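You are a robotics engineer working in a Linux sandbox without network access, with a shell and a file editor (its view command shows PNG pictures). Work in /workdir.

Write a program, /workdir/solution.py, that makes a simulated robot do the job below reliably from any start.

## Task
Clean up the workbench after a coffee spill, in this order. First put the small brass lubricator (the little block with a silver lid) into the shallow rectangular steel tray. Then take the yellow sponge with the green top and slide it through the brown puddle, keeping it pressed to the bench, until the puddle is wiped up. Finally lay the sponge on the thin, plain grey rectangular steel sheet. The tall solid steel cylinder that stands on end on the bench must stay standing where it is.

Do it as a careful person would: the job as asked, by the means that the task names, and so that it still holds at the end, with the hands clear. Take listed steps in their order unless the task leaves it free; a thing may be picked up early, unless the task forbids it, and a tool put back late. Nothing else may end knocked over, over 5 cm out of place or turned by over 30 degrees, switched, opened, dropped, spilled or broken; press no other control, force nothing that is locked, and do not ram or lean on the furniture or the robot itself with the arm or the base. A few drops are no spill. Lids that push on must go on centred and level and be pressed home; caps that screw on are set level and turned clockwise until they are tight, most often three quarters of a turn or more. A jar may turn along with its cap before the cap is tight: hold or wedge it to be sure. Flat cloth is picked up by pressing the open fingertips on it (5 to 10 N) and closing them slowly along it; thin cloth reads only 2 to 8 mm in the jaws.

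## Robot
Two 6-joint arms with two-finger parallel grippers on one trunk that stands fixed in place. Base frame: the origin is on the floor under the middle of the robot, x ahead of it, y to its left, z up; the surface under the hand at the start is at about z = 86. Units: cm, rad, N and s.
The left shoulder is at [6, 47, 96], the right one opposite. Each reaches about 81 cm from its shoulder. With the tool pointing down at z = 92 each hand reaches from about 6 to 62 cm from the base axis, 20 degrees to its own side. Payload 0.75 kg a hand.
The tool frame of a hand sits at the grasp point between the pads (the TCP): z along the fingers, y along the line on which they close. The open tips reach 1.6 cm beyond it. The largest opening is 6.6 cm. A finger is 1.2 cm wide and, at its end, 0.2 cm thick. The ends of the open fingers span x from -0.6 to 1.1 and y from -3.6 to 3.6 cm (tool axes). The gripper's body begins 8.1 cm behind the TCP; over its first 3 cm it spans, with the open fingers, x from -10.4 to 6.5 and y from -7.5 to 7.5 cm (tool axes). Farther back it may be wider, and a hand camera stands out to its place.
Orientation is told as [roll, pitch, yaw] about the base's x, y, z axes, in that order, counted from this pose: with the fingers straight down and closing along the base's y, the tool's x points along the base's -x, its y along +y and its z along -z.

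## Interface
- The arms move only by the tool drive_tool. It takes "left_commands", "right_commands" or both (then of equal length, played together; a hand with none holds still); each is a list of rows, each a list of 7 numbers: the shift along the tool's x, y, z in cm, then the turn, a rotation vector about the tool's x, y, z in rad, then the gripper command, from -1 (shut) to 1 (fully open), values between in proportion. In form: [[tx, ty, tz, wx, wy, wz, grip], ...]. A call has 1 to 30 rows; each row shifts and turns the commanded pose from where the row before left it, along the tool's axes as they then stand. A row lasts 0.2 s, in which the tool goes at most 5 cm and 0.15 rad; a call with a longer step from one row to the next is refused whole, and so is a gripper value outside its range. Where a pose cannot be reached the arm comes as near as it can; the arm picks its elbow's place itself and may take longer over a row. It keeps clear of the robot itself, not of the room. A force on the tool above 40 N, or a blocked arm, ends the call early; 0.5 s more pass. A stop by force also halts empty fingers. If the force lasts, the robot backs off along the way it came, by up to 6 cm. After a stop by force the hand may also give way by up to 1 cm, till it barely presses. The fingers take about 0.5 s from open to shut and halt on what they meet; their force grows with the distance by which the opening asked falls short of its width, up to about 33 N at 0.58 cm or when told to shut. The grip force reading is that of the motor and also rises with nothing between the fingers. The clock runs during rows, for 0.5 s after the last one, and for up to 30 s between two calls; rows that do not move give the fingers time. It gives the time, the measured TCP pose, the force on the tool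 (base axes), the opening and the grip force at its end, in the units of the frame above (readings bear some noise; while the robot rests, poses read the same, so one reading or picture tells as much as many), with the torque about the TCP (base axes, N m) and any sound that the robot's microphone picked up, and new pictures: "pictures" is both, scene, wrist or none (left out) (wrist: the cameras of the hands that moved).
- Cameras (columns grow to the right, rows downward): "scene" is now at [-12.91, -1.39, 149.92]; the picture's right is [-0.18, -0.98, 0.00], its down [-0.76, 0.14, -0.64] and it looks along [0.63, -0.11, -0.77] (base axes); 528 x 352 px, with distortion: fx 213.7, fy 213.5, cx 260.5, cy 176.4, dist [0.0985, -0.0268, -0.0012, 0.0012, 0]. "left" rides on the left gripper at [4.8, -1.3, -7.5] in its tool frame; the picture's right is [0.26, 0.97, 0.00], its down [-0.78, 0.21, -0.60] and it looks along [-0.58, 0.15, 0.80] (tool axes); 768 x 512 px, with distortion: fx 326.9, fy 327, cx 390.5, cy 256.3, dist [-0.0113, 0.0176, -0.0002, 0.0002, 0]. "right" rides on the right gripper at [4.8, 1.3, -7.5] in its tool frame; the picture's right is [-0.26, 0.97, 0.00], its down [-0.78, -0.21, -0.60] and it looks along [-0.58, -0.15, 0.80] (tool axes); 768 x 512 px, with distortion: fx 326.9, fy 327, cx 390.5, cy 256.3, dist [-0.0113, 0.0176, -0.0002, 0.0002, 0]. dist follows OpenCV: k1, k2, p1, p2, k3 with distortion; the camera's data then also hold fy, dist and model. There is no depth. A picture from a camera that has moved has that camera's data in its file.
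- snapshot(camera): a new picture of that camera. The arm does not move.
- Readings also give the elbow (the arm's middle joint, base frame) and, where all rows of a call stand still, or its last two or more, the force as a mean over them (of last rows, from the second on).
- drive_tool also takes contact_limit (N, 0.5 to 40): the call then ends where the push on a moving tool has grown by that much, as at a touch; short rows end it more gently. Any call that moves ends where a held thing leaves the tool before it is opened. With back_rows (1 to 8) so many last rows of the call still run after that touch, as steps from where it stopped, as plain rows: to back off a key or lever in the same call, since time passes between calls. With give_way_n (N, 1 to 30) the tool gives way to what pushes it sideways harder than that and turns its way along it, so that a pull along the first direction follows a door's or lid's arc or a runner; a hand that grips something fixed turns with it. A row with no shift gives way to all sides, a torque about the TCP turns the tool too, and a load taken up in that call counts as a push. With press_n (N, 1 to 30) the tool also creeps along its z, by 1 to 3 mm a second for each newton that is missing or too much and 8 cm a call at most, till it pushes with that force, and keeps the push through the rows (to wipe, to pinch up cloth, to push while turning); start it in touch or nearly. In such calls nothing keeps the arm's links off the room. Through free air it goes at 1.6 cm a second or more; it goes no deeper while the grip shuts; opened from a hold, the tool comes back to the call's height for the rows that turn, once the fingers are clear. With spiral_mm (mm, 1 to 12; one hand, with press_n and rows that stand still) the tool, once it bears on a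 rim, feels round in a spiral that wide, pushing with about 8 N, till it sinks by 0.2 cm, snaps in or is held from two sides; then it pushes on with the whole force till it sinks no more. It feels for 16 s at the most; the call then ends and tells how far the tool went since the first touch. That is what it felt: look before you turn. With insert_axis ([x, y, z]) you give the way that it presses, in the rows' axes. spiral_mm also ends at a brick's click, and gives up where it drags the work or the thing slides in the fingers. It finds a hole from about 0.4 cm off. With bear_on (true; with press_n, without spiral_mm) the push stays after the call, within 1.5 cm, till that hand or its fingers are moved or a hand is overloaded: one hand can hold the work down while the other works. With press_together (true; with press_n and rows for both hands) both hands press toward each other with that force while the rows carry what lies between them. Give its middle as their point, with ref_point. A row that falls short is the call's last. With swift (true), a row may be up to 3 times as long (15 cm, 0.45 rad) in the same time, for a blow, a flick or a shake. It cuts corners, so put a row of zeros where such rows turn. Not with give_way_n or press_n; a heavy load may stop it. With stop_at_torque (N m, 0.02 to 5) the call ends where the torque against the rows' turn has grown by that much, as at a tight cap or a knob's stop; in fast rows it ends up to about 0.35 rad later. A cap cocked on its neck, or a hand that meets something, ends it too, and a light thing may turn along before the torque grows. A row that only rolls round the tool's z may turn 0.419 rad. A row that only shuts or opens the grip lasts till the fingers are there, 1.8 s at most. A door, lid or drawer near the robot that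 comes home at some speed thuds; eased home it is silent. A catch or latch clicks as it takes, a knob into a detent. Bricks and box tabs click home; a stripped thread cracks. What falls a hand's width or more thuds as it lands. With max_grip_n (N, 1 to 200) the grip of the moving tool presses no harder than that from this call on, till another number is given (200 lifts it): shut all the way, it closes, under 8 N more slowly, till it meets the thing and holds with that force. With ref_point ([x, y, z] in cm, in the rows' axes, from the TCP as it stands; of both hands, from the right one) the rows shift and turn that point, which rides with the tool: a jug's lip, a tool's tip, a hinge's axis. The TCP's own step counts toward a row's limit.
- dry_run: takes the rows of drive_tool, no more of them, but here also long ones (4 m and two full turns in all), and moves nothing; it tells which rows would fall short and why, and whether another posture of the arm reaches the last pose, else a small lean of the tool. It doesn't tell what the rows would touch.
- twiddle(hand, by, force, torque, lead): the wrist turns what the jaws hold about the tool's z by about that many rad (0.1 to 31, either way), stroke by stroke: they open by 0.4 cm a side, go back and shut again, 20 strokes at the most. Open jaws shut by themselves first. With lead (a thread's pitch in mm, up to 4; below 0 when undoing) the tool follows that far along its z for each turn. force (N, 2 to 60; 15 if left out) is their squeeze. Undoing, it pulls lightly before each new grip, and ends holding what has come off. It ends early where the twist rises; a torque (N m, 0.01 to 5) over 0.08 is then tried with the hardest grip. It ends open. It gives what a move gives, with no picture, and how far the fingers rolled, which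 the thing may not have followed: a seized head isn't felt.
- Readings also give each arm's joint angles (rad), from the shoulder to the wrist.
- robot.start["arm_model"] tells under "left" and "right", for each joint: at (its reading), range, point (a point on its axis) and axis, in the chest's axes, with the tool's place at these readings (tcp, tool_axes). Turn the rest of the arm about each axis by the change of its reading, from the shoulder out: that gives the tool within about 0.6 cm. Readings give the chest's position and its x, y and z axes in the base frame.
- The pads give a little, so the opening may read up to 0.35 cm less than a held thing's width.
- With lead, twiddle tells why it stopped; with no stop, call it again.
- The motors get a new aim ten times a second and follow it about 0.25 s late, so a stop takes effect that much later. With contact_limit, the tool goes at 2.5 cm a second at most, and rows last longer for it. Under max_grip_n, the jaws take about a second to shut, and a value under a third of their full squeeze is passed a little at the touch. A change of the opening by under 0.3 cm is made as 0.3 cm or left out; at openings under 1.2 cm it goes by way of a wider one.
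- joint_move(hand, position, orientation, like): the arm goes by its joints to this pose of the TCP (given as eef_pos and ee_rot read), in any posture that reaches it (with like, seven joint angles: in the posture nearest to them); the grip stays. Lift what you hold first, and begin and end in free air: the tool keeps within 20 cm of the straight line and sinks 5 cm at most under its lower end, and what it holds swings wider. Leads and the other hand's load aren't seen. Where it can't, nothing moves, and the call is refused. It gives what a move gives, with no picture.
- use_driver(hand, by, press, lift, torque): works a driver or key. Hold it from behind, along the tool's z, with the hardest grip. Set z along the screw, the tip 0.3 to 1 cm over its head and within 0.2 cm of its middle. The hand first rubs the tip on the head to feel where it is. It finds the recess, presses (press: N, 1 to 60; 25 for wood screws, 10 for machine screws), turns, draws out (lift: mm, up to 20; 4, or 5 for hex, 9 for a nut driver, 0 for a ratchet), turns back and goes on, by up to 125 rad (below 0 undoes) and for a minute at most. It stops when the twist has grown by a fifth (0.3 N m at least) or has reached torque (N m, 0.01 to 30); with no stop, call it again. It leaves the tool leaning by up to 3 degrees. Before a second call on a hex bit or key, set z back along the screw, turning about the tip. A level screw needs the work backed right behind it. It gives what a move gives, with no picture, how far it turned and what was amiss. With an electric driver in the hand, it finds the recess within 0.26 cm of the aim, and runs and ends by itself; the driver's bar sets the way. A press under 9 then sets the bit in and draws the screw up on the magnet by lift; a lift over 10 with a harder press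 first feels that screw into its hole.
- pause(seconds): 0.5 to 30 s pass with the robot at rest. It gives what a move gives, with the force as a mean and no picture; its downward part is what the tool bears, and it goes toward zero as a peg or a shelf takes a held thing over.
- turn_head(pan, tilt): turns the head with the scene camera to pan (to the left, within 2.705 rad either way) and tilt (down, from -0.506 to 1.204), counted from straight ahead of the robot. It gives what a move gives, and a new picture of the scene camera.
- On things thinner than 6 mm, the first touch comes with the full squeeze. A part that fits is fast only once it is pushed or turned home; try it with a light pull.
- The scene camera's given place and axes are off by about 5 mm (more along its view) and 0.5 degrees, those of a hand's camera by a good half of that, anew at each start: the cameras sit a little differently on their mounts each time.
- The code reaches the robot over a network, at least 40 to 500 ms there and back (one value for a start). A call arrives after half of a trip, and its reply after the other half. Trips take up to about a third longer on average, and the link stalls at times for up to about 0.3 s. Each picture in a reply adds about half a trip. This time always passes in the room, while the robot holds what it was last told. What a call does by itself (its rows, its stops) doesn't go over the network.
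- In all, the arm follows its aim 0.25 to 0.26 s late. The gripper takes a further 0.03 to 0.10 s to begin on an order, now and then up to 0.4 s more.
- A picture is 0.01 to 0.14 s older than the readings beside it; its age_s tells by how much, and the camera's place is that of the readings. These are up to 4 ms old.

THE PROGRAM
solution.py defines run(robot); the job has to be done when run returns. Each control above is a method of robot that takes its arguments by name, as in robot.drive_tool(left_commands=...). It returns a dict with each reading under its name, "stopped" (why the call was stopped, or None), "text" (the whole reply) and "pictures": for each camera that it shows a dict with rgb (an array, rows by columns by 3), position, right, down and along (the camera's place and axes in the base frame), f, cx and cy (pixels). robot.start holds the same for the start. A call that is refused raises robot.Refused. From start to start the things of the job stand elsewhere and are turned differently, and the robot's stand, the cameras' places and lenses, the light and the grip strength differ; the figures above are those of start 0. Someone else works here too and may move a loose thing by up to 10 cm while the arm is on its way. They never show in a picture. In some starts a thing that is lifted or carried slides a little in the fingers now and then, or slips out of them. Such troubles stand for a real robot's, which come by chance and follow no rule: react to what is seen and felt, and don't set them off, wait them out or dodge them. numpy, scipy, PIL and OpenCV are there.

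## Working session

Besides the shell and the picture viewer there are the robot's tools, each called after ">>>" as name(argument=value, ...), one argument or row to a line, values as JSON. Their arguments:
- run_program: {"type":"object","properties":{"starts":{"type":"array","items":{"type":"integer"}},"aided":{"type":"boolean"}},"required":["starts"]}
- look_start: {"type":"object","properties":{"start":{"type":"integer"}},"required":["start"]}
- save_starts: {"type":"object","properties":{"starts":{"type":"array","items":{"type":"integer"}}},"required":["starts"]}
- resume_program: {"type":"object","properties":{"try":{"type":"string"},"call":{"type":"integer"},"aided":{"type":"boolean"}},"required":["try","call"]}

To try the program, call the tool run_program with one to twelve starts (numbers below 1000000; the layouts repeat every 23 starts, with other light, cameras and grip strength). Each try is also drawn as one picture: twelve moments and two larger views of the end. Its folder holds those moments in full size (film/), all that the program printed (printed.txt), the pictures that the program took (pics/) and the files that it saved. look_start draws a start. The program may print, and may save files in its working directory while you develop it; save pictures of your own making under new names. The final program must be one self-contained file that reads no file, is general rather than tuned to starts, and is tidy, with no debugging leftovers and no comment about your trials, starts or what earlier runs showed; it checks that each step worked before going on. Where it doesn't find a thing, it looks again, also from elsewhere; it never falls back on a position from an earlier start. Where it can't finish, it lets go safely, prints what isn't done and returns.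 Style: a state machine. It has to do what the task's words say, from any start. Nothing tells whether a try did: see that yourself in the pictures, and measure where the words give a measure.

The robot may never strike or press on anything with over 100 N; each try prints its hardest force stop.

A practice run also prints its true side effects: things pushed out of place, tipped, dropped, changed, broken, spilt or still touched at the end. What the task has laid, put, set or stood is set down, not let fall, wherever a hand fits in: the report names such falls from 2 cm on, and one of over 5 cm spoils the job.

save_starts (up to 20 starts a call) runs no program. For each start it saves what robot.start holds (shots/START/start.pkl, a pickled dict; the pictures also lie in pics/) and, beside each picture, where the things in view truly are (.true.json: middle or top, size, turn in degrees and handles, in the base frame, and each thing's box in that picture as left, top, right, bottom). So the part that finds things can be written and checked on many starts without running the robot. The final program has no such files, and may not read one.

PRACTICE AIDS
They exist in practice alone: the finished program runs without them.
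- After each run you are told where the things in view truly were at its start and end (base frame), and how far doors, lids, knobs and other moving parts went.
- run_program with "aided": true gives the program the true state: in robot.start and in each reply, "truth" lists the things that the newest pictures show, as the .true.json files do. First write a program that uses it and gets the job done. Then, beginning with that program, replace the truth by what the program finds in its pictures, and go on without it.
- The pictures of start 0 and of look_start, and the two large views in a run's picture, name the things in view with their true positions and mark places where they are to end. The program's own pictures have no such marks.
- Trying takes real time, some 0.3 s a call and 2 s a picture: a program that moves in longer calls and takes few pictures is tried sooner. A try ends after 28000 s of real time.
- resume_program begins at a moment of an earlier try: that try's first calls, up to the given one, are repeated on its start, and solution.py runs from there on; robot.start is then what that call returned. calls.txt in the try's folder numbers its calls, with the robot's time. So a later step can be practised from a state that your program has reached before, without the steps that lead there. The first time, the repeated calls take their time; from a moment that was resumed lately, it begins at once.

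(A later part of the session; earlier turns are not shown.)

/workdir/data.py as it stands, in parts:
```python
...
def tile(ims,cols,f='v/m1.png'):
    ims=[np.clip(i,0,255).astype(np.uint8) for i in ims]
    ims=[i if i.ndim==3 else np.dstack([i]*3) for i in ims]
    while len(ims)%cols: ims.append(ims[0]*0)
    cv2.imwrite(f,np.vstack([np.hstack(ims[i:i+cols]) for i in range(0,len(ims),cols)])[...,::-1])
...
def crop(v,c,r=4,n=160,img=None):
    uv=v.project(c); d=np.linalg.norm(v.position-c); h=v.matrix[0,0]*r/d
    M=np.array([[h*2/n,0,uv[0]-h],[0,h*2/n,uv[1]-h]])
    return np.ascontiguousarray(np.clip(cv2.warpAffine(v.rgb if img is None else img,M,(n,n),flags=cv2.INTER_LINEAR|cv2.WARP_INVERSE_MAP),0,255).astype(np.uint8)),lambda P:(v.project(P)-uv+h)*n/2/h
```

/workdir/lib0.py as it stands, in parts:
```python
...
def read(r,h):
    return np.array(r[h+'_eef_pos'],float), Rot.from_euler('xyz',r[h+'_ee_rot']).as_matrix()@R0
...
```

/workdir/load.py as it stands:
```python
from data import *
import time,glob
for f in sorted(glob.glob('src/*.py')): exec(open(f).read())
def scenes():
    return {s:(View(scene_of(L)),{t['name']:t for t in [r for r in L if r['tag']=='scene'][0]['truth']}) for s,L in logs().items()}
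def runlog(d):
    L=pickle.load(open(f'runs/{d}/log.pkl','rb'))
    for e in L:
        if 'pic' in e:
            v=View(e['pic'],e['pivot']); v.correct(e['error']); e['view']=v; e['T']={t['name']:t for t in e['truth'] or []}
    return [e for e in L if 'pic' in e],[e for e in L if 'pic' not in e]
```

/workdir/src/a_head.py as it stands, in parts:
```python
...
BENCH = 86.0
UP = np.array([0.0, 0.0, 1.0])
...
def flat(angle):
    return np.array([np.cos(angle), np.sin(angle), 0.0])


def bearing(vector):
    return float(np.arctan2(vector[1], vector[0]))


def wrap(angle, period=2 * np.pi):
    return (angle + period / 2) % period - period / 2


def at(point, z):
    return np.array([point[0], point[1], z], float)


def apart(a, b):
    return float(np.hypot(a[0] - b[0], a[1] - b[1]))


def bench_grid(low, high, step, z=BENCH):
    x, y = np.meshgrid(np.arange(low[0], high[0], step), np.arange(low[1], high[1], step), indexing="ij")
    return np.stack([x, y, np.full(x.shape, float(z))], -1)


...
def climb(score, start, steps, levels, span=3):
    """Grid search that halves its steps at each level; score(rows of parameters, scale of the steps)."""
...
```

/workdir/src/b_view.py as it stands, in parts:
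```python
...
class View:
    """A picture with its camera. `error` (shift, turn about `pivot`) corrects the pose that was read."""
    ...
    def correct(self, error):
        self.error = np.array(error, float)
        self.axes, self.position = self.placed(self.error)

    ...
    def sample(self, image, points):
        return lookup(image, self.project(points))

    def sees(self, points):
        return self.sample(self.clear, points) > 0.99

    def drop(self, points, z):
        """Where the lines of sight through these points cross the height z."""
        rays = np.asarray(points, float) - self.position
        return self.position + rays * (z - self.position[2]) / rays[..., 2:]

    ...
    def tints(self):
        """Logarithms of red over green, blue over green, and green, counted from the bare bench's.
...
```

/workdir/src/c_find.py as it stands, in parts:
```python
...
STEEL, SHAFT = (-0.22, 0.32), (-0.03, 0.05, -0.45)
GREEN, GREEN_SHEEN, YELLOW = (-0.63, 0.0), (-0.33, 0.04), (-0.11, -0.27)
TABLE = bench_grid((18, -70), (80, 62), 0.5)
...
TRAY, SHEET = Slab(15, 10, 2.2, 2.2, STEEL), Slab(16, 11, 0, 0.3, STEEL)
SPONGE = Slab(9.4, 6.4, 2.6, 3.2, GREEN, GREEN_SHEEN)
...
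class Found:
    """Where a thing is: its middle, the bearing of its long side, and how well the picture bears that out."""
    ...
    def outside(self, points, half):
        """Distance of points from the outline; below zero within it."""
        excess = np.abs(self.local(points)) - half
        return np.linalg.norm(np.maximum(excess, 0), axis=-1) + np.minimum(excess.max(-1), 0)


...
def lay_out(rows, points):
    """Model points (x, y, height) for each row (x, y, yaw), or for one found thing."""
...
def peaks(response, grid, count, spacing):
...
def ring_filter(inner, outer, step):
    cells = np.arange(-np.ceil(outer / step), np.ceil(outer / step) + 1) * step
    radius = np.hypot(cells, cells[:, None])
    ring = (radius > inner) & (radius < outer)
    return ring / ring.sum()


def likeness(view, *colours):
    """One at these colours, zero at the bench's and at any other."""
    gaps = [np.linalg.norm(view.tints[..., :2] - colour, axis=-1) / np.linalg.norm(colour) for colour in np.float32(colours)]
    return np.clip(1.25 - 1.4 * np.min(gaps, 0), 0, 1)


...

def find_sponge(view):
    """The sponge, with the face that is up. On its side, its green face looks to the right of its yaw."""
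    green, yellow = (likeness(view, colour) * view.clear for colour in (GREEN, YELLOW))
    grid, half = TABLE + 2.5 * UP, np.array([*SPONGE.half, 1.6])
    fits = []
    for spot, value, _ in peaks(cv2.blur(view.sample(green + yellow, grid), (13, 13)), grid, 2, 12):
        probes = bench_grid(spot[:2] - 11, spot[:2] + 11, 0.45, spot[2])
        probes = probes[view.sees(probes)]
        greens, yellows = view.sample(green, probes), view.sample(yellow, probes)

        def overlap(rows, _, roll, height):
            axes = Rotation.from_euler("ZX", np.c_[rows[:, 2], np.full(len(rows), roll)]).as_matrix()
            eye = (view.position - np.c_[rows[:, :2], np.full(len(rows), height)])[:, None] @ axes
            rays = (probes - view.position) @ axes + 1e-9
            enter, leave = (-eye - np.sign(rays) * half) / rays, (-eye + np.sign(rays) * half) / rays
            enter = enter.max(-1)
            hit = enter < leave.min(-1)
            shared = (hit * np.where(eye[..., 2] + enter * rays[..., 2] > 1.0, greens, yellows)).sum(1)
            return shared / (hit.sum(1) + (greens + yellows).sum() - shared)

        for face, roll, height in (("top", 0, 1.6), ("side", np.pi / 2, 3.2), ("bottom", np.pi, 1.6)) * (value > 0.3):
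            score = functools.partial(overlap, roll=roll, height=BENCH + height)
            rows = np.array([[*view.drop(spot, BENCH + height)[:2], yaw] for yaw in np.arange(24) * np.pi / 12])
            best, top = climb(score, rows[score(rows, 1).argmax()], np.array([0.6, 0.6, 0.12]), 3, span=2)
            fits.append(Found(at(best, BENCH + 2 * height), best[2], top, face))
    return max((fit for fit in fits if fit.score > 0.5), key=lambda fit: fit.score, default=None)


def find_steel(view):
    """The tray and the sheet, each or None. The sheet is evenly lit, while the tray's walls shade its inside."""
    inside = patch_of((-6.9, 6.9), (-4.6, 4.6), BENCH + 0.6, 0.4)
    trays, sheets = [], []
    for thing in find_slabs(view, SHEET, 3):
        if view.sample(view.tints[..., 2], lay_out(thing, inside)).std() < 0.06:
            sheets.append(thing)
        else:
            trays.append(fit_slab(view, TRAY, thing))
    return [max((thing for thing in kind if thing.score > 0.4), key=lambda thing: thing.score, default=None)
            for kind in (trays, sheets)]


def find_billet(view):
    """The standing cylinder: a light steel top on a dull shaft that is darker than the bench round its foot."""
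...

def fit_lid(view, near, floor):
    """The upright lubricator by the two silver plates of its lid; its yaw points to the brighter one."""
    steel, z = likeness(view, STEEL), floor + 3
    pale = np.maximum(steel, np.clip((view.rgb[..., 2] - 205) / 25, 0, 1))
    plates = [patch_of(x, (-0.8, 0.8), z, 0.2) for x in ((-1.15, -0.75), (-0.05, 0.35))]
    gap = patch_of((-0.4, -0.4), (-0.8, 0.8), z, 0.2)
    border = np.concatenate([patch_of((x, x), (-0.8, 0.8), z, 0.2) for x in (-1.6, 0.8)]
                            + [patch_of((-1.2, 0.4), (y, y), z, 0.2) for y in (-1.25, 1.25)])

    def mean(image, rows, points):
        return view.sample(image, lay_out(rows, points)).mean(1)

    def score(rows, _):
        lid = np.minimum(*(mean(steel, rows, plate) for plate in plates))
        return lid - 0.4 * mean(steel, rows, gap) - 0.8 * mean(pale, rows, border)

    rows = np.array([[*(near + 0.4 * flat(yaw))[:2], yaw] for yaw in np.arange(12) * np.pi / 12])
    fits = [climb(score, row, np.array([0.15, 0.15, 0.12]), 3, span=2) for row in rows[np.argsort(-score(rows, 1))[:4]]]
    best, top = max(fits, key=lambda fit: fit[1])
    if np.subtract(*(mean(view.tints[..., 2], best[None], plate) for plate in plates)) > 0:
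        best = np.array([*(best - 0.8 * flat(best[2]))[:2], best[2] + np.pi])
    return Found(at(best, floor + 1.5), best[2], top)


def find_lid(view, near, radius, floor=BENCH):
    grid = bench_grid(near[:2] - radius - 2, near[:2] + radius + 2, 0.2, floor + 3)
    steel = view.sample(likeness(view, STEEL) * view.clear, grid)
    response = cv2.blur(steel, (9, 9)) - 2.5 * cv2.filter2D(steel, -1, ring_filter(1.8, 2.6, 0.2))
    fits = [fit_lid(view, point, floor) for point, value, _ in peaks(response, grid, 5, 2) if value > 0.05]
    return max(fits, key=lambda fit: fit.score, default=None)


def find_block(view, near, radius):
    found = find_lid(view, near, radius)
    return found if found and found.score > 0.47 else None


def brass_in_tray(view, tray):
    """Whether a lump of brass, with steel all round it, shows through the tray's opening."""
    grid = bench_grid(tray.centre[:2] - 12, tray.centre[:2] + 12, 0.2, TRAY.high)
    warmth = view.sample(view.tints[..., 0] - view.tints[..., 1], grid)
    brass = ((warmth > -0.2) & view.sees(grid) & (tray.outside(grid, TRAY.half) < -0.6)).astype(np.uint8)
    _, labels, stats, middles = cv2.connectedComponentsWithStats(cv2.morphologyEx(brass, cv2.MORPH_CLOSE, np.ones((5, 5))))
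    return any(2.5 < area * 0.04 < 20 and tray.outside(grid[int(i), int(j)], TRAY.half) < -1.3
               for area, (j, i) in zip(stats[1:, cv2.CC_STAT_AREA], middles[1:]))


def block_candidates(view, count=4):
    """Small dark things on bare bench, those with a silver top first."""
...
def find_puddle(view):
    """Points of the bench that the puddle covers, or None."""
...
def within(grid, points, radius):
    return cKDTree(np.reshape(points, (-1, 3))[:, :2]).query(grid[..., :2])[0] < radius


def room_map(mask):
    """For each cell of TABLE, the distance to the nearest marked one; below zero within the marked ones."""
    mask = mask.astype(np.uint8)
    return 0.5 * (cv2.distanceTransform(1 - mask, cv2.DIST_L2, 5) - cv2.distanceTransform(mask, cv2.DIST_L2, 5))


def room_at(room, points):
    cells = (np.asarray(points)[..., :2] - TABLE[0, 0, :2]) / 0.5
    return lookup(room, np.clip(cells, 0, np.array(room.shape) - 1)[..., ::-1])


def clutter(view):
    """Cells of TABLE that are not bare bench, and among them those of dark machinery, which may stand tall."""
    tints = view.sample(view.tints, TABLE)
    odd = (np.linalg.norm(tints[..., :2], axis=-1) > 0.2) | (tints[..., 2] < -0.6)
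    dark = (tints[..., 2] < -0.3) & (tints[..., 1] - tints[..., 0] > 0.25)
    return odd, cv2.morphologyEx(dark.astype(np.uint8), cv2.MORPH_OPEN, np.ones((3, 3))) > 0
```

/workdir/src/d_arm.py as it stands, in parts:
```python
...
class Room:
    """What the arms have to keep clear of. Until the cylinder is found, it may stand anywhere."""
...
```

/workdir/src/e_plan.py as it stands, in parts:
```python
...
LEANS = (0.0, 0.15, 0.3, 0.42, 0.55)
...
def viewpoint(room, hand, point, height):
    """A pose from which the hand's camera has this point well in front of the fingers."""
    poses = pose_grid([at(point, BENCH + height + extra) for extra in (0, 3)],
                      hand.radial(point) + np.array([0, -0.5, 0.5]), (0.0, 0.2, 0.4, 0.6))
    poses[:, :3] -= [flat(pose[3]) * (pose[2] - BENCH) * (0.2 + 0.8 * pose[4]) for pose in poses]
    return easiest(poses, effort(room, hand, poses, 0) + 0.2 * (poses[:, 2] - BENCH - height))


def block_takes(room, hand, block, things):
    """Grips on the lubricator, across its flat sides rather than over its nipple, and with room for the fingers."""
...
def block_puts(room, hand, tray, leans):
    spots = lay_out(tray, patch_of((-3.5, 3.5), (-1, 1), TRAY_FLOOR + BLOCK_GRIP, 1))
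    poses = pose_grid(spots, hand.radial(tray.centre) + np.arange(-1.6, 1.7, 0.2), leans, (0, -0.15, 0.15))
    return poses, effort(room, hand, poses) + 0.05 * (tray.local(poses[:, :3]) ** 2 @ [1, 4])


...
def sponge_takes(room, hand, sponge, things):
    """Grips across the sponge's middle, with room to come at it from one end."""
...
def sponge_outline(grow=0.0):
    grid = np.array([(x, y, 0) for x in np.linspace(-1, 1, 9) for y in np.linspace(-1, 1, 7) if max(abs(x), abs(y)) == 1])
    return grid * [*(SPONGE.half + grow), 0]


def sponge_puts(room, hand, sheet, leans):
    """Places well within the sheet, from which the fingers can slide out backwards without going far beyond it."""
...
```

>>> run_program(
  starts=[49,58],
  aided=true,
)

```text
start 49: the program ran to its end; ended at 118 s after 68 calls; force stops 0; side effects: sponge was laid on the spill, not wiped over it; brass lubricator was let fall 2 cm into its place; picture: runs/030_start49/film.png
truly, at the start (base frame, cm): brass lubricator middle [35.3, -12.0, 87.5], turned -34.0 degrees; steel parts tray middle [59.5, -31.8, 87.1], turned 53.0 degrees; sponge middle [29.0, 8.6, 87.6]; steel tender panel middle [51.3, 13.1, 86.1], turned 4.0 degrees; steel billet middle [46.4, -49.7, 93.0], turned 176.0 degrees; 15 mm spanner middle [52.0, -9.5, 86.4], turned -88.0 degrees; new change gear middle [65.0, -15.0, 86.6], turned -90.0 degrees; sanding block middle [55.5, 24.5, 87.5], turned -2.0 degrees; mesh rig crank middle [61.0, -49.1, 90.0], turned to 0.0 degrees (shut 0.0, open 360.0); top tool chest drawer middle [41.6, -34.0, 66.5], slid to 0.0 (shut 0.0, open 37.5); oily eccentric middle [68.0, 7.0, 86.8], turned -40.0 degrees; thin slide block middle [71.0, -40.0, 86.5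], turned -86.0 degrees
truly, at the end (base frame, cm): brass lubricator middle [35.6, -11.5, 87.5], turned -38.0 degrees; steel parts tray middle [59.5, -31.8, 87.1], turned 53.0 degrees; sponge middle [29.0, 8.6, 87.6]; steel tender panel middle [51.3, 13.1, 86.1], turned 4.0 degrees; steel billet middle [46.4, -49.7, 93.0], turned 176.0 degrees; 15 mm spanner middle [52.0, -9.5, 86.4], turned -88.0 degrees; new change gear middle [65.0, -15.0, 86.6], turned -90.0 degrees; hammer middle [51.5, 61.0, 87.6], turned -88.0 degrees; top tool chest drawer middle [41.6, -34.0, 66.5], slid to 0.0 (shut 0.0, open 37.5); oily eccentric middle [68.0, 7.0, 86.8], turned -40.0 degrees; bronze bush middle [63.0, 42.0, 88.2], slid to 0.0 (shut 0.0, open 1.3); gear with a started bush middle [63.0, 42.0, 87.0], turned -90.0 degrees; spoke's cross strip middle [63.0, 54.0, 86.4], turned to 0.0 degrees (shut 0.0, open 360.0); spoke with an unset rivet middle [63.0, 54.0, 86.5], turned -85.0 degrees; sanding block middle [55.5, 24.5, 87.5], turned -2.0 degrees; drilled steel strake middle [55.2, 70.8, 86.4], turned -88.0 degrees
truly, parts that move: mesh rig crank turns from 0 (shut) to 360 (open) degrees: 0 at the start, 0 to 0 on the way, 0 at the end; top tool chest drawer slides from 0 (shut) to 375 (open) mm: 0 at the start, 0 to 0 on the way, 0 at the end; spoke's cross strip turns from 0 (shut) to 360 (open) degrees: 0 at the start, 0 to 0 on the way, 0 at the end; bronze bush slides from 0 (shut) to 13 (open) mm: 0 at the start, 0 to 0 on the way, 0 at the end; second tool chest drawer slides from 0 (shut) to 375 (open) mm: 0 at the start, 0 to 0 on the way, 0 at the end
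CRASH

start 58: the program ran to its end; ended at 215 s after 124 calls; force stops 0; side effects: lubricator is still touched; sponge was laid on the spill, not wiped over it; picture: runs/030_start58/film.png
truly, at the start (base frame, cm): brass lubricator middle [31.5, -2.4, 87.5], turned 71.0 degrees; steel parts tray middle [58.9, -30.0, 87.1], turned -117.0 degrees; sponge middle [28.3, 30.8, 87.6]; steel tender panel middle [53.5, 13.8, 86.1], turned 3.0 degrees; steel billet middle [35.9, -47.9, 93.0], turned -72.0 degrees; sanding block middle [55.5, 29.5, 87.5], turned -2.0 degrees; 15 mm spanner middle [52.0, -4.5, 86.4], turned -88.0 degrees; oily eccentric middle [68.0, 12.0, 86.8], turned -40.0 degrees; sooty clack valve middle [68.4, 21.2, 87.8], turned -60.0 degrees; bronze bush middle [63.0, 38.0, 88.2], slid to 0.0 (shut 0.0, open 1.3); gear with a started bush middle [63.0, 38.0, 87.0], turned -90.0 degrees; new change gear middle [65.0, -10.0, 86.6], turned -90.0 degrees
truly, at the end (base frame, cm): brass lubricator middle [34.6, -1.7, 91.3], turned 56.0 degrees; steel parts tray middle [58.9, -30.0, 87.1], turned -117.0 degrees; sponge middle [28.3, 30.8, 87.6]; steel tender panel middle [53.5, 13.8, 86.1], turned 3.0 degrees; steel billet middle [35.9, -47.9, 93.0], turned -72.0 degrees; 15 mm spanner middle [52.0, -4.5, 86.4], turned -88.0 degrees; new change gear middle [65.0, -10.0, 86.6], turned -90.0 degrees; hammer middle [51.5, 66.0, 87.6], turned -88.0 degrees; oily eccentric middle [68.0, 12.0, 86.8], turned -40.0 degrees; top tool chest drawer middle [41.6, -29.0, 66.5], slid to 0.0 (shut 0.0, open 37.5); sanding block middle [55.5, 29.5, 87.5], turned -2.0 degrees; bronze bush middle [63.0, 47.0, 88.2], slid to 0.0 (shut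 0.0, open 1.3); gear with a started bush middle [63.0, 47.0, 87.0], turned -90.0 degrees; bronze bush middle [63.0, 38.0, 88.2], slid to 0.0 (shut 0.0, open 1.3); gear with a started bush middle [63.0, 38.0, 87.0], turned -90.0 degrees; sooty clack valve middle [68.4, 21.2, 87.8], turned -60.0 degrees
truly, parts that move: bronze bush slides from 0 (shut) to 13 (open) mm: 0 at the start, 0 to 0 on the way, 0 at the end; spoke's cross strip turns from 0 (shut) to 360 (open) degrees: 0 at the start, 0 to 0 on the way, 0 at the end; mesh rig crank turns from 0 (shut) to 360 (open) degrees: 0 at the start, 0 to 0 on the way, 0 at the end; top tool chest drawer slides from 0 (shut) to 375 (open) mm: 0 at the start, 0 to 0 on the way, 0 at the end; second tool chest drawer slides from 0 (shut) to 375 (open) mm: 0 at the start, 0 to 0 on the way, 0 at the end
```

```bash
cd /workdir && cat runs/030_*/exp.txt | cut -c1-330
```

```text
slip 
 {'name': 'brass lubricator', 'centre': [36.2, -10.4, 87.5], 'size': [2.4, 3.8, 3.0], 'yaw': -52.0, 'tilt': 0, 'foot_top_z': [86.0, 89.0]} heading 32 width 2.34 held 2.34 [35.6, -10.7, 91.7] 
 {'name': 'brass lubricator', 'centre': [35.0, -12.5, 87.5], 'size': [2.4, 3.8, 3.0], 'yaw': -27.0, 'tilt': 0, 'foot_top_z': [86.0, 89.0]} heading 39 width 2.34 held 2.34 [34.1, -13.4, 91.6] 
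 {'name': 'brass lubricator', 'centre': [30.5, -7.2, 87.2], 'size': [2.4, 3.8, 3.0], 'yaw': 18.0, 'tilt': 90, 'foot_top_z': [86.0, 88.4]} heading 57 width 3.74 held 3.74 [30.2, -7.8, 91.5] 
 {'name': 'brass lubricator', 'centre': [33.4, -2.5, 87.2], 'size': [2.4, 3.8, 3.0], 'yaw': -60.0, 'tilt': 90, 'foot_top_z': [86.0, 88.4]} heading 81 width 2.81 the right arm stopped: stopped in row 2 (right hand): the he 
 {'name': 'brass lubricator', 'centre': [34.8, -4.6, 87.2], 'size': [2.4, 3.8, 3.0], 'yaw': -93.0, 'tilt': 90, 'foot_top_z': [86.0, 88.4]} heading 64 width 2.73 held 2.73 [34.9, -4.5, 91.4] 
 {'name': 'brass lubricator', 'centre': [33.4, -1.6, 87.2], 'size': [2.4, 3.8, 3.0], 'yaw': -157.0, 'tilt': 90, 'foot_top_z': [86.0, 88.4]} heading 79 width 2.94 held 2.94 [34.1, -1.4, 91.3] 
 {'name': 'brass lubricator', 'centre': [34.8, -1.2, 87.2], 'size': [2.4, 3.8, 3.0], 'yaw': 110.0, 'tilt': 90, 'foot_top_z': [86.0, 88.4]} heading 61 width 2.94 held 2.94 [34.6, -1.8, 91.2] 
```

```bash
cd /workdir && tail -4 runs/030_start49/dev.txt | cut -c1-200; cat > t42.py <<'E'
exec(open('load.py').read())
L,_=runlog('030_start58')
ims=[]; s0=[e for e in L if e['kind']=='scene'][0]['view']
for k in range(5):
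    e=[e for e in L if e['state']==f'scene{k}'][0]; c=np.array(e['T']['brass lubricator']['centre']); v=e['view']
    cand=block_candidates(v,3); print(c,[(x.centre,round(x.score,2)) for x in cand[:2]])
    ims.append(crop(v,c,5,180)[0]); ims.append(crop(v,c,5,180,128+200*(v.tints[...,2]-s0.tints[...,2]))[0])
    for e in [e for e in L if e['state']==f'see{k}']:
        f=find_lid(e['view'],c,5); print('   ',f and round(f.score,2),end='')
        ims.append(crop(e['view'],c,5,180)[0])
    w=e['view'].tints; ims.append(crop(e['view'],c,5,180,128+400*(w[...,0]-w[...,1]))[0]); print()
tile(ims,6)
E
python t42.py
```

```text
  File "solution.py", line 752, in drive
    raise Setback(f"the {self.name} arm stopped: {trouble}")
<run_path>.Setback: the right arm stopped: out of reach

[30.5 -7.2 87.2] [(array([29.5, -7. , 87.5]), 0.65), (array([60.5, 35.5, 87.5]), 0.43)]
    0.18    0.21    0.19
[33.4 -2.5 87.2] [(array([32.5, -1.5, 87.5]), 0.63), (array([61. , 35.5, 87.5]), 0.43)]
    0.08    0.1    0.11
[34.8 -4.6 87.2] [(array([33.5, -3.5, 87.5]), 0.58), (array([61. , 35.5, 87.5]), 0.43)]
    0.07    0.09    0.1
[33.4 -1.6 87.2] [(array([32.5,  0. , 87.5]), 0.6), (array([60.5, 35.5, 87.5]), 0.44)]
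    0.09    0.1    0.12
[34.8 -1.2 87.2] [(array([34. , -1. , 87.5]), 0.5), (array([61. , 35.5, 87.5]), 0.43)]
    0.07    0.09    0.09
```

View /workdir/v/m1.png

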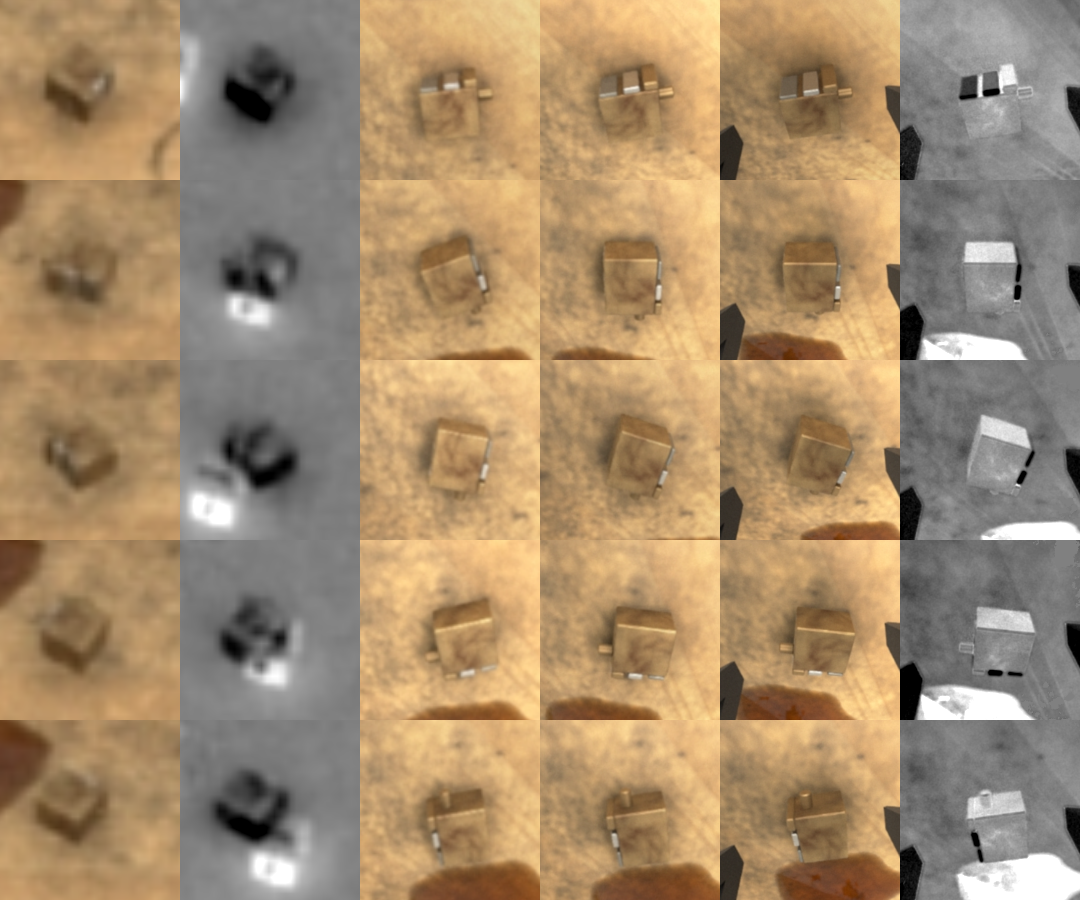

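```bash
cd /workdir && python - <<'E'
p='src/c_find.py'; s=open(p).read()
old=s[s.index('def find_sponge(view):'):s.index('def find_steel(view):')]
new='''def cast_box(view, probes, rows, half, height, roll=0.0):
    """For a box at each row (x, y, yaw): which lines of sight through the probes hit it, and how far up its z axis."""
    axes = Rotation.from_euler("ZX", np.c_[rows[:, 2], np.full(len(rows), roll)]).as_matrix()
    eye = (view.position - np.c_[rows[:, :2], np.full(len(rows), height)])[:, None] @ axes
    rays = (probes - view.position) @ axes + 1e-9
    enter = ((-eye - np.sign(rays) * half) / rays).max(-1)
    leave = ((-eye + np.sign(rays) * half) / rays).min(-1)
    return enter < leave, eye[..., 2] + enter * rays[..., 2]


def find_sponge(view):
    """The sponge, with the face that is up. On its side, its green face looks to the right of its yaw."""
    green, yellow = (likeness(view, colour) * view.clear for colour in (GREEN, YELLOW))
    grid = TABLE + 2.5 * UP
    fits = []
    for spot, value, _ in peaks(cv2.blur(view.sample(green + yellow, grid), (13, 13)), grid, 2, 12):
        probes = bench_grid(spot[:2] - 11, spot[:2] + 11, 0.45, spot[2])
        probes = probes[view.sees(probes)]
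        greens, yellows = view.sample(green, probes), view.sample(yellow, probes)

        def overlap(rows, _, roll, height):
            hit, level = cast_box(view, probes, rows, np.array([*SPONGE.half, 1.6]), height, roll)
            shared = (hit * np.where(level > 1.0, greens, yellows)).sum(1)
            return shared / (hit.sum(1) + (greens + yellows).sum() - shared)

        for face, roll, height in (("top", 0, 1.6), ("side", np.pi / 2, 3.2), ("bottom", np.pi, 1.6)) * (value > 0.3):
            score = functools.partial(overlap, roll=roll, height=BENCH + height)
            rows = np.array([[*view.drop(spot, BENCH + height)[:2], yaw] for yaw in np.arange(24) * np.pi / 12])
            best, top = climb(score, rows[score(rows, 1).argmax()], np.array([0.6, 0.6, 0.12]), 3, span=2)
            fits.append(Found(at(best, BENCH + 2 * height), best[2], top, face))
    return max((fit for fit in fits if fit.score > 0.5), key=lambda fit: fit.score, default=None)


'''
s=s.replace(old,new)
old=s[s.index('def find_block(view'):s.index('def brass_in_tray(')]
new='''def fit_body(view, near):
    """The lubricator on any of its faces: a small box whose top is a little, whose sides are much browner than the bench."""
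    probes = bench_grid(near[:2] - 4.5, near[:2] + 4.5, 0.2, near[2])
    tints = view.sample(view.tints, probes)
    warmth = tints[..., 0] - tints[..., 1]
    coffee = cv2.dilate((tints[..., 0] > 0.27).astype(np.uint8), np.ones((5, 5))) > 0
    usable = view.sees(probes) & (warmth > -0.2) & ~coffee
    probes, warmth = probes[usable], np.clip(warmth[usable], 0, 0.35)

    def match(rows, _):
        hit, level = cast_box(view, probes, rows, np.array([1.4, 1.4, 1.3]), BENCH + 1.3)
        model = hit * np.where(level > 1.29, 0.4, 1.0)
        model -= model.mean(1, keepdims=True)
        return model @ warmth / (np.linalg.norm(model, axis=1) * np.linalg.norm(warmth - warmth.mean()) + 0.01)

    if usable.mean() < 0.4:
        return Found(near, 0, 0, "side")
    best, top = climb(match, [*near[:2], 0], np.array([0.6, 0.6, 0.24]), 4)
    return Found(at(best, BENCH + 1.3), best[2], top, "side")


def find_body(view, near, radius):
    grid = bench_grid(near[:2] - radius - 3, near[:2] + radius + 3, 0.3, BENCH + 1.3)
    brown = view.sample(np.clip(view.tints[..., 0] - view.tints[..., 1], 0, 0.3) * view.clear, grid)
    response = cv2.blur(brown, (9, 9)) - cv2.filter2D(brown, -1, ring_filter(2.6, 3.5, 0.3))
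    return max((fit_body(view, point) for point, _, _ in peaks(response, grid, 3, 3)), key=lambda fit: fit.score)


def find_block(view, near, radius):
    found = find_lid(view, near, radius)
    return found if found and found.score > 0.47 else None


'''
s=s.replace(old,new)
open(p,'w').write(s)
E
cat > t43.py <<'E'
exec(open('load.py').read())
from multiprocessing import Pool
D=pickle.load(open('lidviews.pkl','rb'))[::2]
L=pickle.load(open('runs/030_start58/log.pkl','rb'))+pickle.load(open('runs/030_start49/log.pkl','rb'))
D=[('tum',e['state'],e['pic'],e['pivot'],e['error'],[t for t in e['truth'] if t['name']=='brass lubricator'][0]) for e in L if e['state'][:3]=='see' and e['state'][3]!='k']+D
def one(a):
    (name,st,pic,piv,err,t),gain=a
    pic=dict(pic,rgb=np.clip(pic['rgb']*gain,0,255)); v=View(pic,piv); v.correct(err)
    near=v.drop(v.position+v.axes[:,2],89) if t is None else np.array(t['centre'])+[2,-1,0]
    t0=time.time(); f=find_body(v,near,8)
    vis=t is not None and bool(v.sees(at(t['centre'],89)[None])[0])
    return name,st,gain,vis,(apart(f.centre,t['centre']) if t else 99),f.score,(np.degrees(wrap(f.yaw-np.radians(t['yaw']),np.pi/2)) if t else 0),time.time()-t0,f.centre
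if __name__=='__main__':
  with Pool(2) as P: R=P.map(one,[(d,g) for d in D for g in (1,1.2)])
  for g in (1,1.2):
    r=[x for x in R if x[2]==g]
    print(g,'tum',[(round(x[4],1),round(x[5],2),round(x[6])) for x in r if x[0]=='tum'])
    r=[x for x in r if x[0]!='tum']; good=[x for x in r if x[4]<2]; print(len(r),len(good),'err',np.percentile([x[4] for x in good],[50,90,100]),'true min',np.sort([x[5] for x in good])[:5],'false max',np.sort([x[5] for x in r if x[4]>=2])[-4:],'time',np.mean([x[7] for x in r]))
    print('  missed',[(x[0],x[1],round(x[5],2)) for x in r if x[4]>=2 and x[3]])
E
time python t43.py
```

```text
1 tum [(13.3, 0.88, -28), (13.2, 0.71, 32), (14.2, 0.49, -3), (8.0, 0.86, 45), (8.0, 0.84, -27), (8.1, 0.62, -1), (9.3, 0.65, 44), (8.7, 0.83, -18), (0.5, 0.82, 36), (7.5, 0.81, -25), (7.3, 0.83, -28), (6.9, 0.55, 22), (6.0, 0.81, 27), (5.9, 0.81, -37), (6.2, 0.65, 41), (9.0, 0.59, 18), (7.7, 0.92, 35), (7.3, 0.85, 30), (10.3, 0.64, -20), (10.0, 0.87, 10), (0.8, 0.82, -2)]
60 35 err [0.85 1.32 1.8 ] true min [0.58 0.66 0.68 0.7  0.71] false max [0.84 0.88 0.89 0.93] time 0.865497100353241
  missed [('013_start49', 'seek_block', 0.66), ('013_start49', 'seek_block', 0.79), ('013_start49', 'seek_block', 0.64), ('013_start52', 'take_block', 0.93), ('013_start53', 'seek_block', 0.72), ('013_start54', 'take_block', 0.72), ('013_start56', 'take_block', 0.77), ('013_start58', 'seek_block', 0.84), ('028_start14', 'seek_block', 0.88), ('028_start49', 'seek_block', 0.64), ('028_start54', 'seek_block', 0.79), ('028_start54', 'take_block', 0.89), ('029_start49', 'seek_block', 0.61)]
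1.2 tum [(13.3, 0.87, -28), (13.1, 0.69, 32), (14.2, 0.54, -9), (7.7, 0.84, -30), (8.0, 0.8, -27), (7.9, 0.63, 6), (8.6, 0.63, -31), (8.7, 0.86, -18), (0.5, 0.85, 36), (7.4, 0.82, -26), (7.4, 0.74, -32), (7.3, 0.59, 18), (6.2, 0.77, 28), (5.9, 0.81, -37), (6.2, 0.65, 41), (9.0, 0.7, 24), (7.7, 0.87, 33), (7.6, 0.86, 31), (10.4, 0.68, -26), (10.0, 0.89, 10), (0.8, 0.81, -1)]
60 29 err [0.55 1.3  1.8 ] true min [0.63 0.68 0.69 0.72 0.73] false max [0.87 0.88 0.91 0.92] time 0.8996795535087585
  missed [('013_start49', 'seek_block', 0.73), ('013_start49', 'seek_block', 0.87), ('013_start49', 'seek_block', 0.81), ('013_start49', 'take_block', 0.82), ('013_start52', 'take_block', 0.92), ('013_start53', 'seek_block', 0.76), ('013_start54', 'take_block', 0.67), ('013_start55', 'take_block', 0.83), ('013_start56', 'take_block', 0.77), ('013_start58', 'seek_block', 0.83), ('013_start59', 'take_block', 0.77), ('028_start4', 'take_block', 0.59), ('028_start49', 'seek_block', 0.74), ('028_start49', 'seek_block', 0.88), ('028_start54', 'seek_block', 0.81), ('028_start54', 'take_block', 0.91), ('029_start4', 'take_block', 0.79), ('029_start49', 'seek_block', 0.73)]
real	1m10.778s
user	2m15.704s
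sys	0m4.025s
```

```bash
cd /workdir && python - <<'E'
p='src/c_find.py'; s=open(p).read()
old=s[s.index('def fit_body(view'):s.index('def find_block(view')]
new='''def brownness(view, grid, puddle):
    """How much browner than the bench it looks at these points, and where neither coffee nor steel is in the way."""
    warmth = view.sample(view.tints[..., 0] - view.tints[..., 1], grid)
    usable = view.sees(grid) & (warmth > -0.2) & ~within(view.drop(grid, BENCH), puddle, 1.3)
    return np.clip(warmth, 0, 0.35) * usable, usable


def fit_body(view, near, puddle):
    """The lubricator on any of its faces: a small box with a slightly brown top and much browner sides."""
    probes = bench_grid(near[:2] - 4.5, near[:2] + 4.5, 0.2, near[2])
    brown, usable = brownness(view, probes, puddle)
    if usable.mean() < 0.3:
        return Found(near, 0, 0)
    probes, brown = probes[usable], brown[usable] - brown[usable].mean()

    def match(rows, _):
        hit, level = cast_box(view, probes, rows, np.array([1.4, 1.4, 1.3]), BENCH + 1.3)
        model = hit * np.where(level > 1.29, 0.4, 1.0)
        model -= model.mean(1, keepdims=True)
        return model @ brown / (np.linalg.norm(model, axis=1) * np.linalg.norm(brown) + 2)

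    best, top = climb(match, [*near[:2], 0], np.array([0.6, 0.6, 0.24]), 4)
    return Found(at(best, BENCH + 1.3), best[2], top, "side")


def find_body(view, near, radius, puddle):
    grid = bench_grid(near[:2] - radius - 3, near[:2] + radius + 3, 0.3, BENCH + 1.3)
    brown = brownness(view, grid, puddle)[0]
    response = cv2.blur(brown, (9, 9)) - cv2.filter2D(brown, -1, ring_filter(2.6, 3.5, 0.3))
    return max((fit_body(view, point, puddle) for point, _, _ in peaks(response, grid, 3, 3)), key=lambda fit: fit.score)


'''
s=s.replace(old,new)
open(p,'w').write(s)
s=open('t43.py').read()
s=s.replace("D=[('tum',","PU={}\ndef pud(name):\n    if name not in PU: PU[name]=find_puddle(View([e for e in pickle.load(open(f'runs/{name}/log.pkl','rb')) if e['kind']=='scene'][0]['pic']))\n    return PU[name]\nD=[('030_start58' if i<len(pickle.load(open('runs/030_start58/log.pkl','rb'))) else '030_start49',").replace("for e in L if e['state'][:3]","for i,e in enumerate(L) if e['state'][:3]").replace("find_body(v,near,8)","find_body(v,near,8,pud(name))").replace("x[0]=='tum'","x[0][:3]=='030'").replace("x[0]!='tum'","x[0][:3]!='030'")
open('t43.py','w').write(s)
E
time python t43.py
```

```text
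1 tum [(1.4, 0.47, -21), (0.9, 0.44, -44), (3.0, 0.46, -21), (0.3, 0.73, 31), (0.3, 0.74, 36), (0.3, 0.74, 34), (0.5, 0.69, 39), (0.5, 0.74, 34), (0.5, 0.75, 36), (1.0, 0.74, 33), (0.8, 0.74, 34), (0.9, 0.74, 36), (0.9, 0.76, 32), (1.0, 0.76, 32), (0.9, 0.8, 32), (0.8, 0.53, 0), (0.9, 0.64, 0), (0.9, 0.7, -4), (0.8, 0.55, -2), (0.8, 0.67, -1), (0.8, 0.71, -2)]
60 45 err [0.86 1.3  1.8 ] true min [0.49 0.51 0.56 0.56 0.59] false max [0.39 0.46 0.63 0.64] time 1.1871775070826212
  missed [('013_start52', 'take_block', 0.63), ('013_start54', 'take_block', 0.46)]
1.2 tum [(1.4, 0.55, -15), (1.2, 0.57, 44), (0.8, 0.45, 42), (0.3, 0.77, 31), (0.3, 0.76, 34), (0.4, 0.4, 45), (0.5, 0.72, 39), (0.5, 0.76, 34), (0.5, 0.78, 36), (1.0, 0.79, 33), (0.8, 0.75, 34), (0.7, 0.36, 33), (0.9, 0.79, 32), (1.0, 0.79, 32), (1.0, 0.82, 32), (1.0, 0.55, -2), (0.9, 0.64, 0), (0.9, 0.7, -2), (0.9, 0.55, -1), (0.9, 0.68, -1), (0.8, 0.72, -1)]
60 47 err [0.85 1.32 1.84] true min [0.36 0.43 0.51 0.55 0.56] false max [0.51 0.56 0.56 0.57] time 1.170385487874349
  missed [('013_start52', 'take_block', 0.57)]
real	1m47.509s
user	3m24.272s
sys	0m6.782s
```

```bash
cd /workdir
python - <<'E'
p='src/c_find.py'; s=open(p).read()
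old=s[s.index('def brownness(view'):s.index('def fit_body(view')]
new='''def brownness(view, grid, puddle):
    """How much browner than the bench it looks at these points, and where the puddle is not in the way.

    Steel that borders on brass is taken for the lid, and so for part of the brass thing."""
    warmth = view.sample(view.tints[..., 0] - view.tints[..., 1], grid)
    usable = view.sees(grid) & ~within(view.drop(grid, BENCH), puddle, 1.3)
    brown = np.clip(warmth, 0, 0.35) * usable
    by_brass = cv2.dilate((brown > 0.2).astype(np.uint8), np.ones((7, 7))) > 0
    return np.where(usable & by_brass & (warmth < -0.15), 0.25, brown), usable


'''
s=s.replace(old,new)
s=s.replace("near[:2] + radius + 3, 0.3, BENCH + 1.3)","near[:2] + radius + 3, 0.2, BENCH + 1.3)").replace("cv2.blur(brown, (9, 9)) - cv2.filter2D(brown, -1, ring_filter(2.6, 3.5, 0.3))","cv2.blur(brown, (13, 13)) - cv2.filter2D(brown, -1, ring_filter(2.6, 3.5, 0.2))")
open(p,'w').write(s)
E
sed -i 's/for g in (1,1.2)/for g in (1,)/g; s/for g in (1,1.2):/for g in (1,):/' t43.py; time python t43.py
```

```text
1 tum [(1.4, 0.48, -15), (1.2, 0.47, -33), (0.8, 0.52, 41), (0.4, 0.72, 24), (0.3, 0.74, 34), (0.3, 0.74, 29), (0.4, 0.68, 39), (0.5, 0.73, 36), (0.5, 0.73, 36), (1.0, 0.74, 36), (0.8, 0.73, 33), (0.9, 0.74, 39), (1.0, 0.75, 34), (1.0, 0.77, 34), (1.0, 0.8, 32), (0.9, 0.48, 0), (0.9, 0.56, 0), (0.8, 0.62, -5), (0.9, 0.48, -4), (0.9, 0.6, 1), (0.8, 0.6, -1)]
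60 41 err [0.81 1.36 1.82] true min [0.43 0.46 0.47 0.53 0.53] false max [0.55 0.64 0.65 0.66] time 1.2432326912879943
  missed [('013_start52', 'take_block', 0.64), ('013_start54', 'take_block', 0.46), ('013_start61', 'take_block', 0.65), ('027_start48', 'seek_block', 0.51), ('027_start48', 'take_block', 0.42), ('028_start54', 'take_block', 0.55)]
real	0m58.442s
user	1m49.152s
sys	0m4.629s
```

```bash
cd /workdir && python - <<'E'
p='src/c_find.py'; s=open(p).read()
old=s[s.index('def find_body(view'):s.index('def brass_in_tray(')]
s=s.replace(old,'')
s=s.replace('''    if usable.mean() < 0.3:
        return Found(near, 0, 0)
''','''    if usable.mean() < 0.3:
        return None
''').replace('''    return Found(at(best, BENCH + 1.3), best[2], top, "side")''','''    return Found(at(best, BENCH + 1.3), best[2], top, "side") if top > 0.4 else None''').replace('def fit_body(','def find_body(')
s=s.replace('''    return max(fits, key=lambda fit: fit.score, default=None)


def brownness''','''    return max((fit for fit in fits if fit.score > 0.47), key=lambda fit: fit.score, default=None)


def brownness''')
s=s.replace('def fit_lid(view, near, floor):','def fit_lid(view, near):').replace('likeness(view, STEEL), floor + 3','likeness(view, STEEL), BENCH + 3').replace('at(best, floor + 1.5)','at(best, BENCH + 1.5)').replace('def find_lid(view, near, radius, floor=BENCH):','def find_lid(view, near, radius):').replace('0.2, floor + 3)','0.2, BENCH + 3)').replace('fit_lid(view, point, floor)','fit_lid(view, point)')
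open(p,'w').write(s)
E
cat > t44.py <<'E'
exec(open('load.py').read())
S=pickle.load(open('sceneviews.pkl','rb'))[:23]
R,Lf=(6,-47),(6,47)
for name,pic,truth in S:
    T={t['name']:np.array(t['centre']) for t in truth}; pu=find_puddle(View(pic)).mean(0)
    b,tr,sp,sh,bi=[T.get(n,np.zeros(3)) for n in('brass lubricator','steel parts tray','sponge','steel tender panel','steel billet')]
    print(name,'blk',b[:2],round(apart(b,R)),'tray',tr[:2],round(apart(tr,R)),'sp',sp[:2],round(apart(sp,Lf)),'sheet',sh[:2],round(apart(sh,Lf)),'pud',pu[:2].round(),round(apart(pu,Lf)),'bil',bi[:2])
E
python t44.py; grep -h -A0 'truly' runs/028_start4/*.txt | head -0; grep -n 'floor' src/c_find.py
```

```text
L0 blk [ 39.1 -15.4] 46 tray [ 55.6 -27.6] 53 sp [38.  23.9] 39 sheet [54.1 16.4] 57 pud [39.  6.] 53 bil [ 34.6 -42.6]
L1 blk [ 30.2 -11. ] 43 tray [ 45.4 -21.7] 47 sp [33.7 17.5] 40 sheet [51.1 16.1] 55 pud [40.  6.] 54 bil [ 45.1 -44.6]
L2 blk [ 36.3 -16.3] 43 tray [ 57.4 -32.7] 53 sp [44.1 19.7] 47 sheet [57.1 10.1] 63 pud [43. -0.] 60 bil [ 46.7 -49.4]
L3 blk [ 35.3 -12. ] 46 tray [ 59.5 -31.8] 56 sp [29.   8.6] 45 sheet [51.3 13.1] 57 pud [40.  1.] 57 bil [ 46.4 -49.7]
L4 blk [38.1 -3.5] 54 tray [ 51.6 -21.2] 52 sp [44.1 32.9] 41 sheet [55. 19.] 56 pud [40. 11.] 49 bil [ 33.4 -39.1]
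L5 blk [ 34.  -12.3] 45 tray [ 58.5 -26.1] 57 sp [34.5 20.4] 39 sheet [52.7 21.1] 53 pud [39. 10.] 49 bil [ 40.7 -29.3]
L6 blk [30.6 -5.3] 48 tray [ 44.8 -25.9] 44 sp [34.6 31. ] 33 sheet [56.9 21.2] 57 pud [40. 12.] 49 bil [ 43.7 -38.1]
L7 blk [28.  -0.8] 51 tray [ 60.6 -25. ] 59 sp [30.1 27. ] 31 sheet [52.7 18.2] 55 pud [40.  6.] 53 bil [ 36.7 -27.4]
L8 blk [34.8 -4.4] 51 tray [ 45.1 -29. ] 43 sp [41.9 22. ] 44 sheet [55. 14.] 59 pud [41.  5.] 54 bil [ 58.9 -35.4]
L9 blk [41.   4.8] 63 tray [ 49.4 -17. ] 53 sp [39.  29.7] 37 sheet [55.  25.3] 54 pud [38. 16.] 45 bil [ 36.3 -30. ]
L10 blk [ 32.8 -13.2] 43 tray [ 47.9 -30.8] 45 sp [43.8 16.9] 48 sheet [55.  9.] 62 pud [39.  1.] 57 bil [ 37.7 -44. ]
L11 blk [41.4 -5.8] 54 tray [ 55.9 -23.4] 55 sp [38.1 23.6] 40 sheet [54.  18.5] 56 pud [39. 11.] 49 bil [ 43.  -22.8]
L12 blk [31.5 -2.4] 51 tray [ 58.9 -30. ] 56 sp [28.3 30.8] 28 sheet [53.5 13.8] 58 pud [39.  6.] 53 bil [ 35.9 -47.9]
L13 blk [41.6 -4.1] 56 tray [ 58.8 -23.7] 58 sp [30.1 14.9] 40 sheet [55. 14.] 59 pud [39.  5.] 53 bil [ 34.3 -30.1]
L14 blk [35.9 -0.4] 55 tray [ 66.7 -18. ] 67 sp [34.3 36.8] 30 sheet [57.2 20.3] 58 pud [44. 12.] 52 bil [ 47.3 -33.6]
L15 blk [ 32.4 -24.1] 35 tray [ 64.6 -29.1] 61 sp [36.  22.2] 39 sheet [55.  9.] 62 pud [39.  1.] 57 bil [ 46.3 -40. ]
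L16 blk [ 43.7 -14.6] 50 tray [ 65.8 -29.5] 62 sp [33.6 18.9] 39 sheet [60. 14.] 63 pud [43.  6.] 56 bil [ 50.1 -51.2]
L17 blk [43.8 -3.6] 58 tray [ 55.1 -24.6] 54 sp [35.2 17.9] 41 sheet [60.1 17.1] 62 pud [44.  5.] 57 bil [ 41.  -44.5]
L18 blk [37.8 -5.3] 52 tray [ 46.1 -25.5] 46 sp [36.8 29.8] 35 sheet [53.5 14.2] 58 pud [39.  6.] 52 bil [ 58.6 -34.7]
L19 blk [ 42.7 -22.2] 44 tray [ 59.  -32.3] 55 sp [27.7 22.6] 33 sheet [53.6 11.2] 60 pud [39.  1.] 57 bil [ 32.9 -44.5]
L20 blk [ 34.8 -16.1] 42 tray [ 45.1 -27. ] 44 sp [38.  19.9] 42 sheet [55. 14.] 59 pud [39.  6.] 53 bil [ 35.2 -42.2]
L21 blk [ 45.5 -12.8] 52 tray [ 58.5 -25.5] 57 sp [40.9 19.9] 44 sheet [55. 14.] 59 pud [38.  5.] 53 bil [ 50.6 -51.2]
L22 blk [ 37.2 -12.5] 47 tray [ 49.7 -20.8] 51 sp [27.6 22.3] 33 sheet [55.3 17.4] 58 pud [39. 12.] 49 bil [ 36.6 -32.4]
```

```bash
cd /workdir && cat > t45.py <<'E'
exec(open('load.py').read())
from multiprocessing import Pool
import types
S=pickle.load(open('sceneviews.pkl','rb'))[:23]
def hand(y):
    h=types.SimpleNamespace(shoulder=np.array([6.,y,96.])); h.radial=lambda p: bearing(np.asarray(p)[:3]-h.shoulder); return h
Rh,Lh=hand(-47),hand(47)
def one(a):
    name,pic,truth=a; T={t['name']:t for t in truth}; v=View(pic); rng=np.random.default_rng(1)
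    tray,sheet=find_steel(v); billet=find_billet(v); sp=find_sponge(v); pu=find_puddle(v); odd,dark=clutter(v)
    room=Room(billet,dark&(tray.outside(TABLE,TRAY.half)>2.5)&(TABLE[...,0]>35))
    off=np.minimum(*(sp.outside(v.drop(TABLE,z),SPONGE.half) for z in (BENCH,SPONGE.high))); things=odd&(off>1.2)&~within(TABLE,pu,1.2)
    b0=np.array(T['brass lubricator']['centre']); o=[]; o2=[]
    puts=block_puts(room,Rh,tray,LEANS); sputs=sponge_puts(room,Lh,sheet,LEANS[2:5])
    for k in range(8):
        b=Found(b0+10*flat(k*np.pi/4),rng.uniform(0,6),0)
        th=room_map(things&~within(TABLE,b0+[1,0,0],3.2))
        if room_at(th,b.centre[None])[0]>2.5 and b.centre[0]>23:
            takes,c=block_takes(room,Rh,b,th); c=(c+[puts[1][np.isclose(puts[0][:,4],l)].min() for l in takes[:,4]]).min()
            try: viewpoint(room,Rh,b.centre,17); vp=''
            except Setback: vp='V'
            if c>9 or vp: o.append(f'{b.centre[:2].round()}{c:.0f}{vp}')
        s=Found(sp.centre+10*flat(k*np.pi/4),sp.yaw,0)
        if room_at(room_map(things),lay_out(s,sponge_outline())).min()>0.5 and s.centre[0]>25:
            takes,c=sponge_takes(room,Lh,s,room_map(things)); c=(c+[sputs[1][np.isclose(sputs[0][:,4],l)].min() for l in takes[:,4]]).min()
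            try: viewpoint(room,Lh,s.centre,17); vp=''
            except Setback: vp='V'
            if c>9 or vp: o2.append(f'{s.centre[:2].round()}{c:.0f}{vp}')
    return name,o,o2
with Pool(2) as P:
    for r in P.map(one,S):
        if r[1] or r[2]: print(*r)
E
time python t45.py
```

```text
L5 ['[ 34. -22.]11'] []
L9 ['[48. 12.]35', '[41. 15.]17'] []
L11 ['[ 41. -16.]12'] []
L22 ['[ 37. -22.]11'] []
real	0m18.427s
user	0m31.845s
sys	0m2.864s
```

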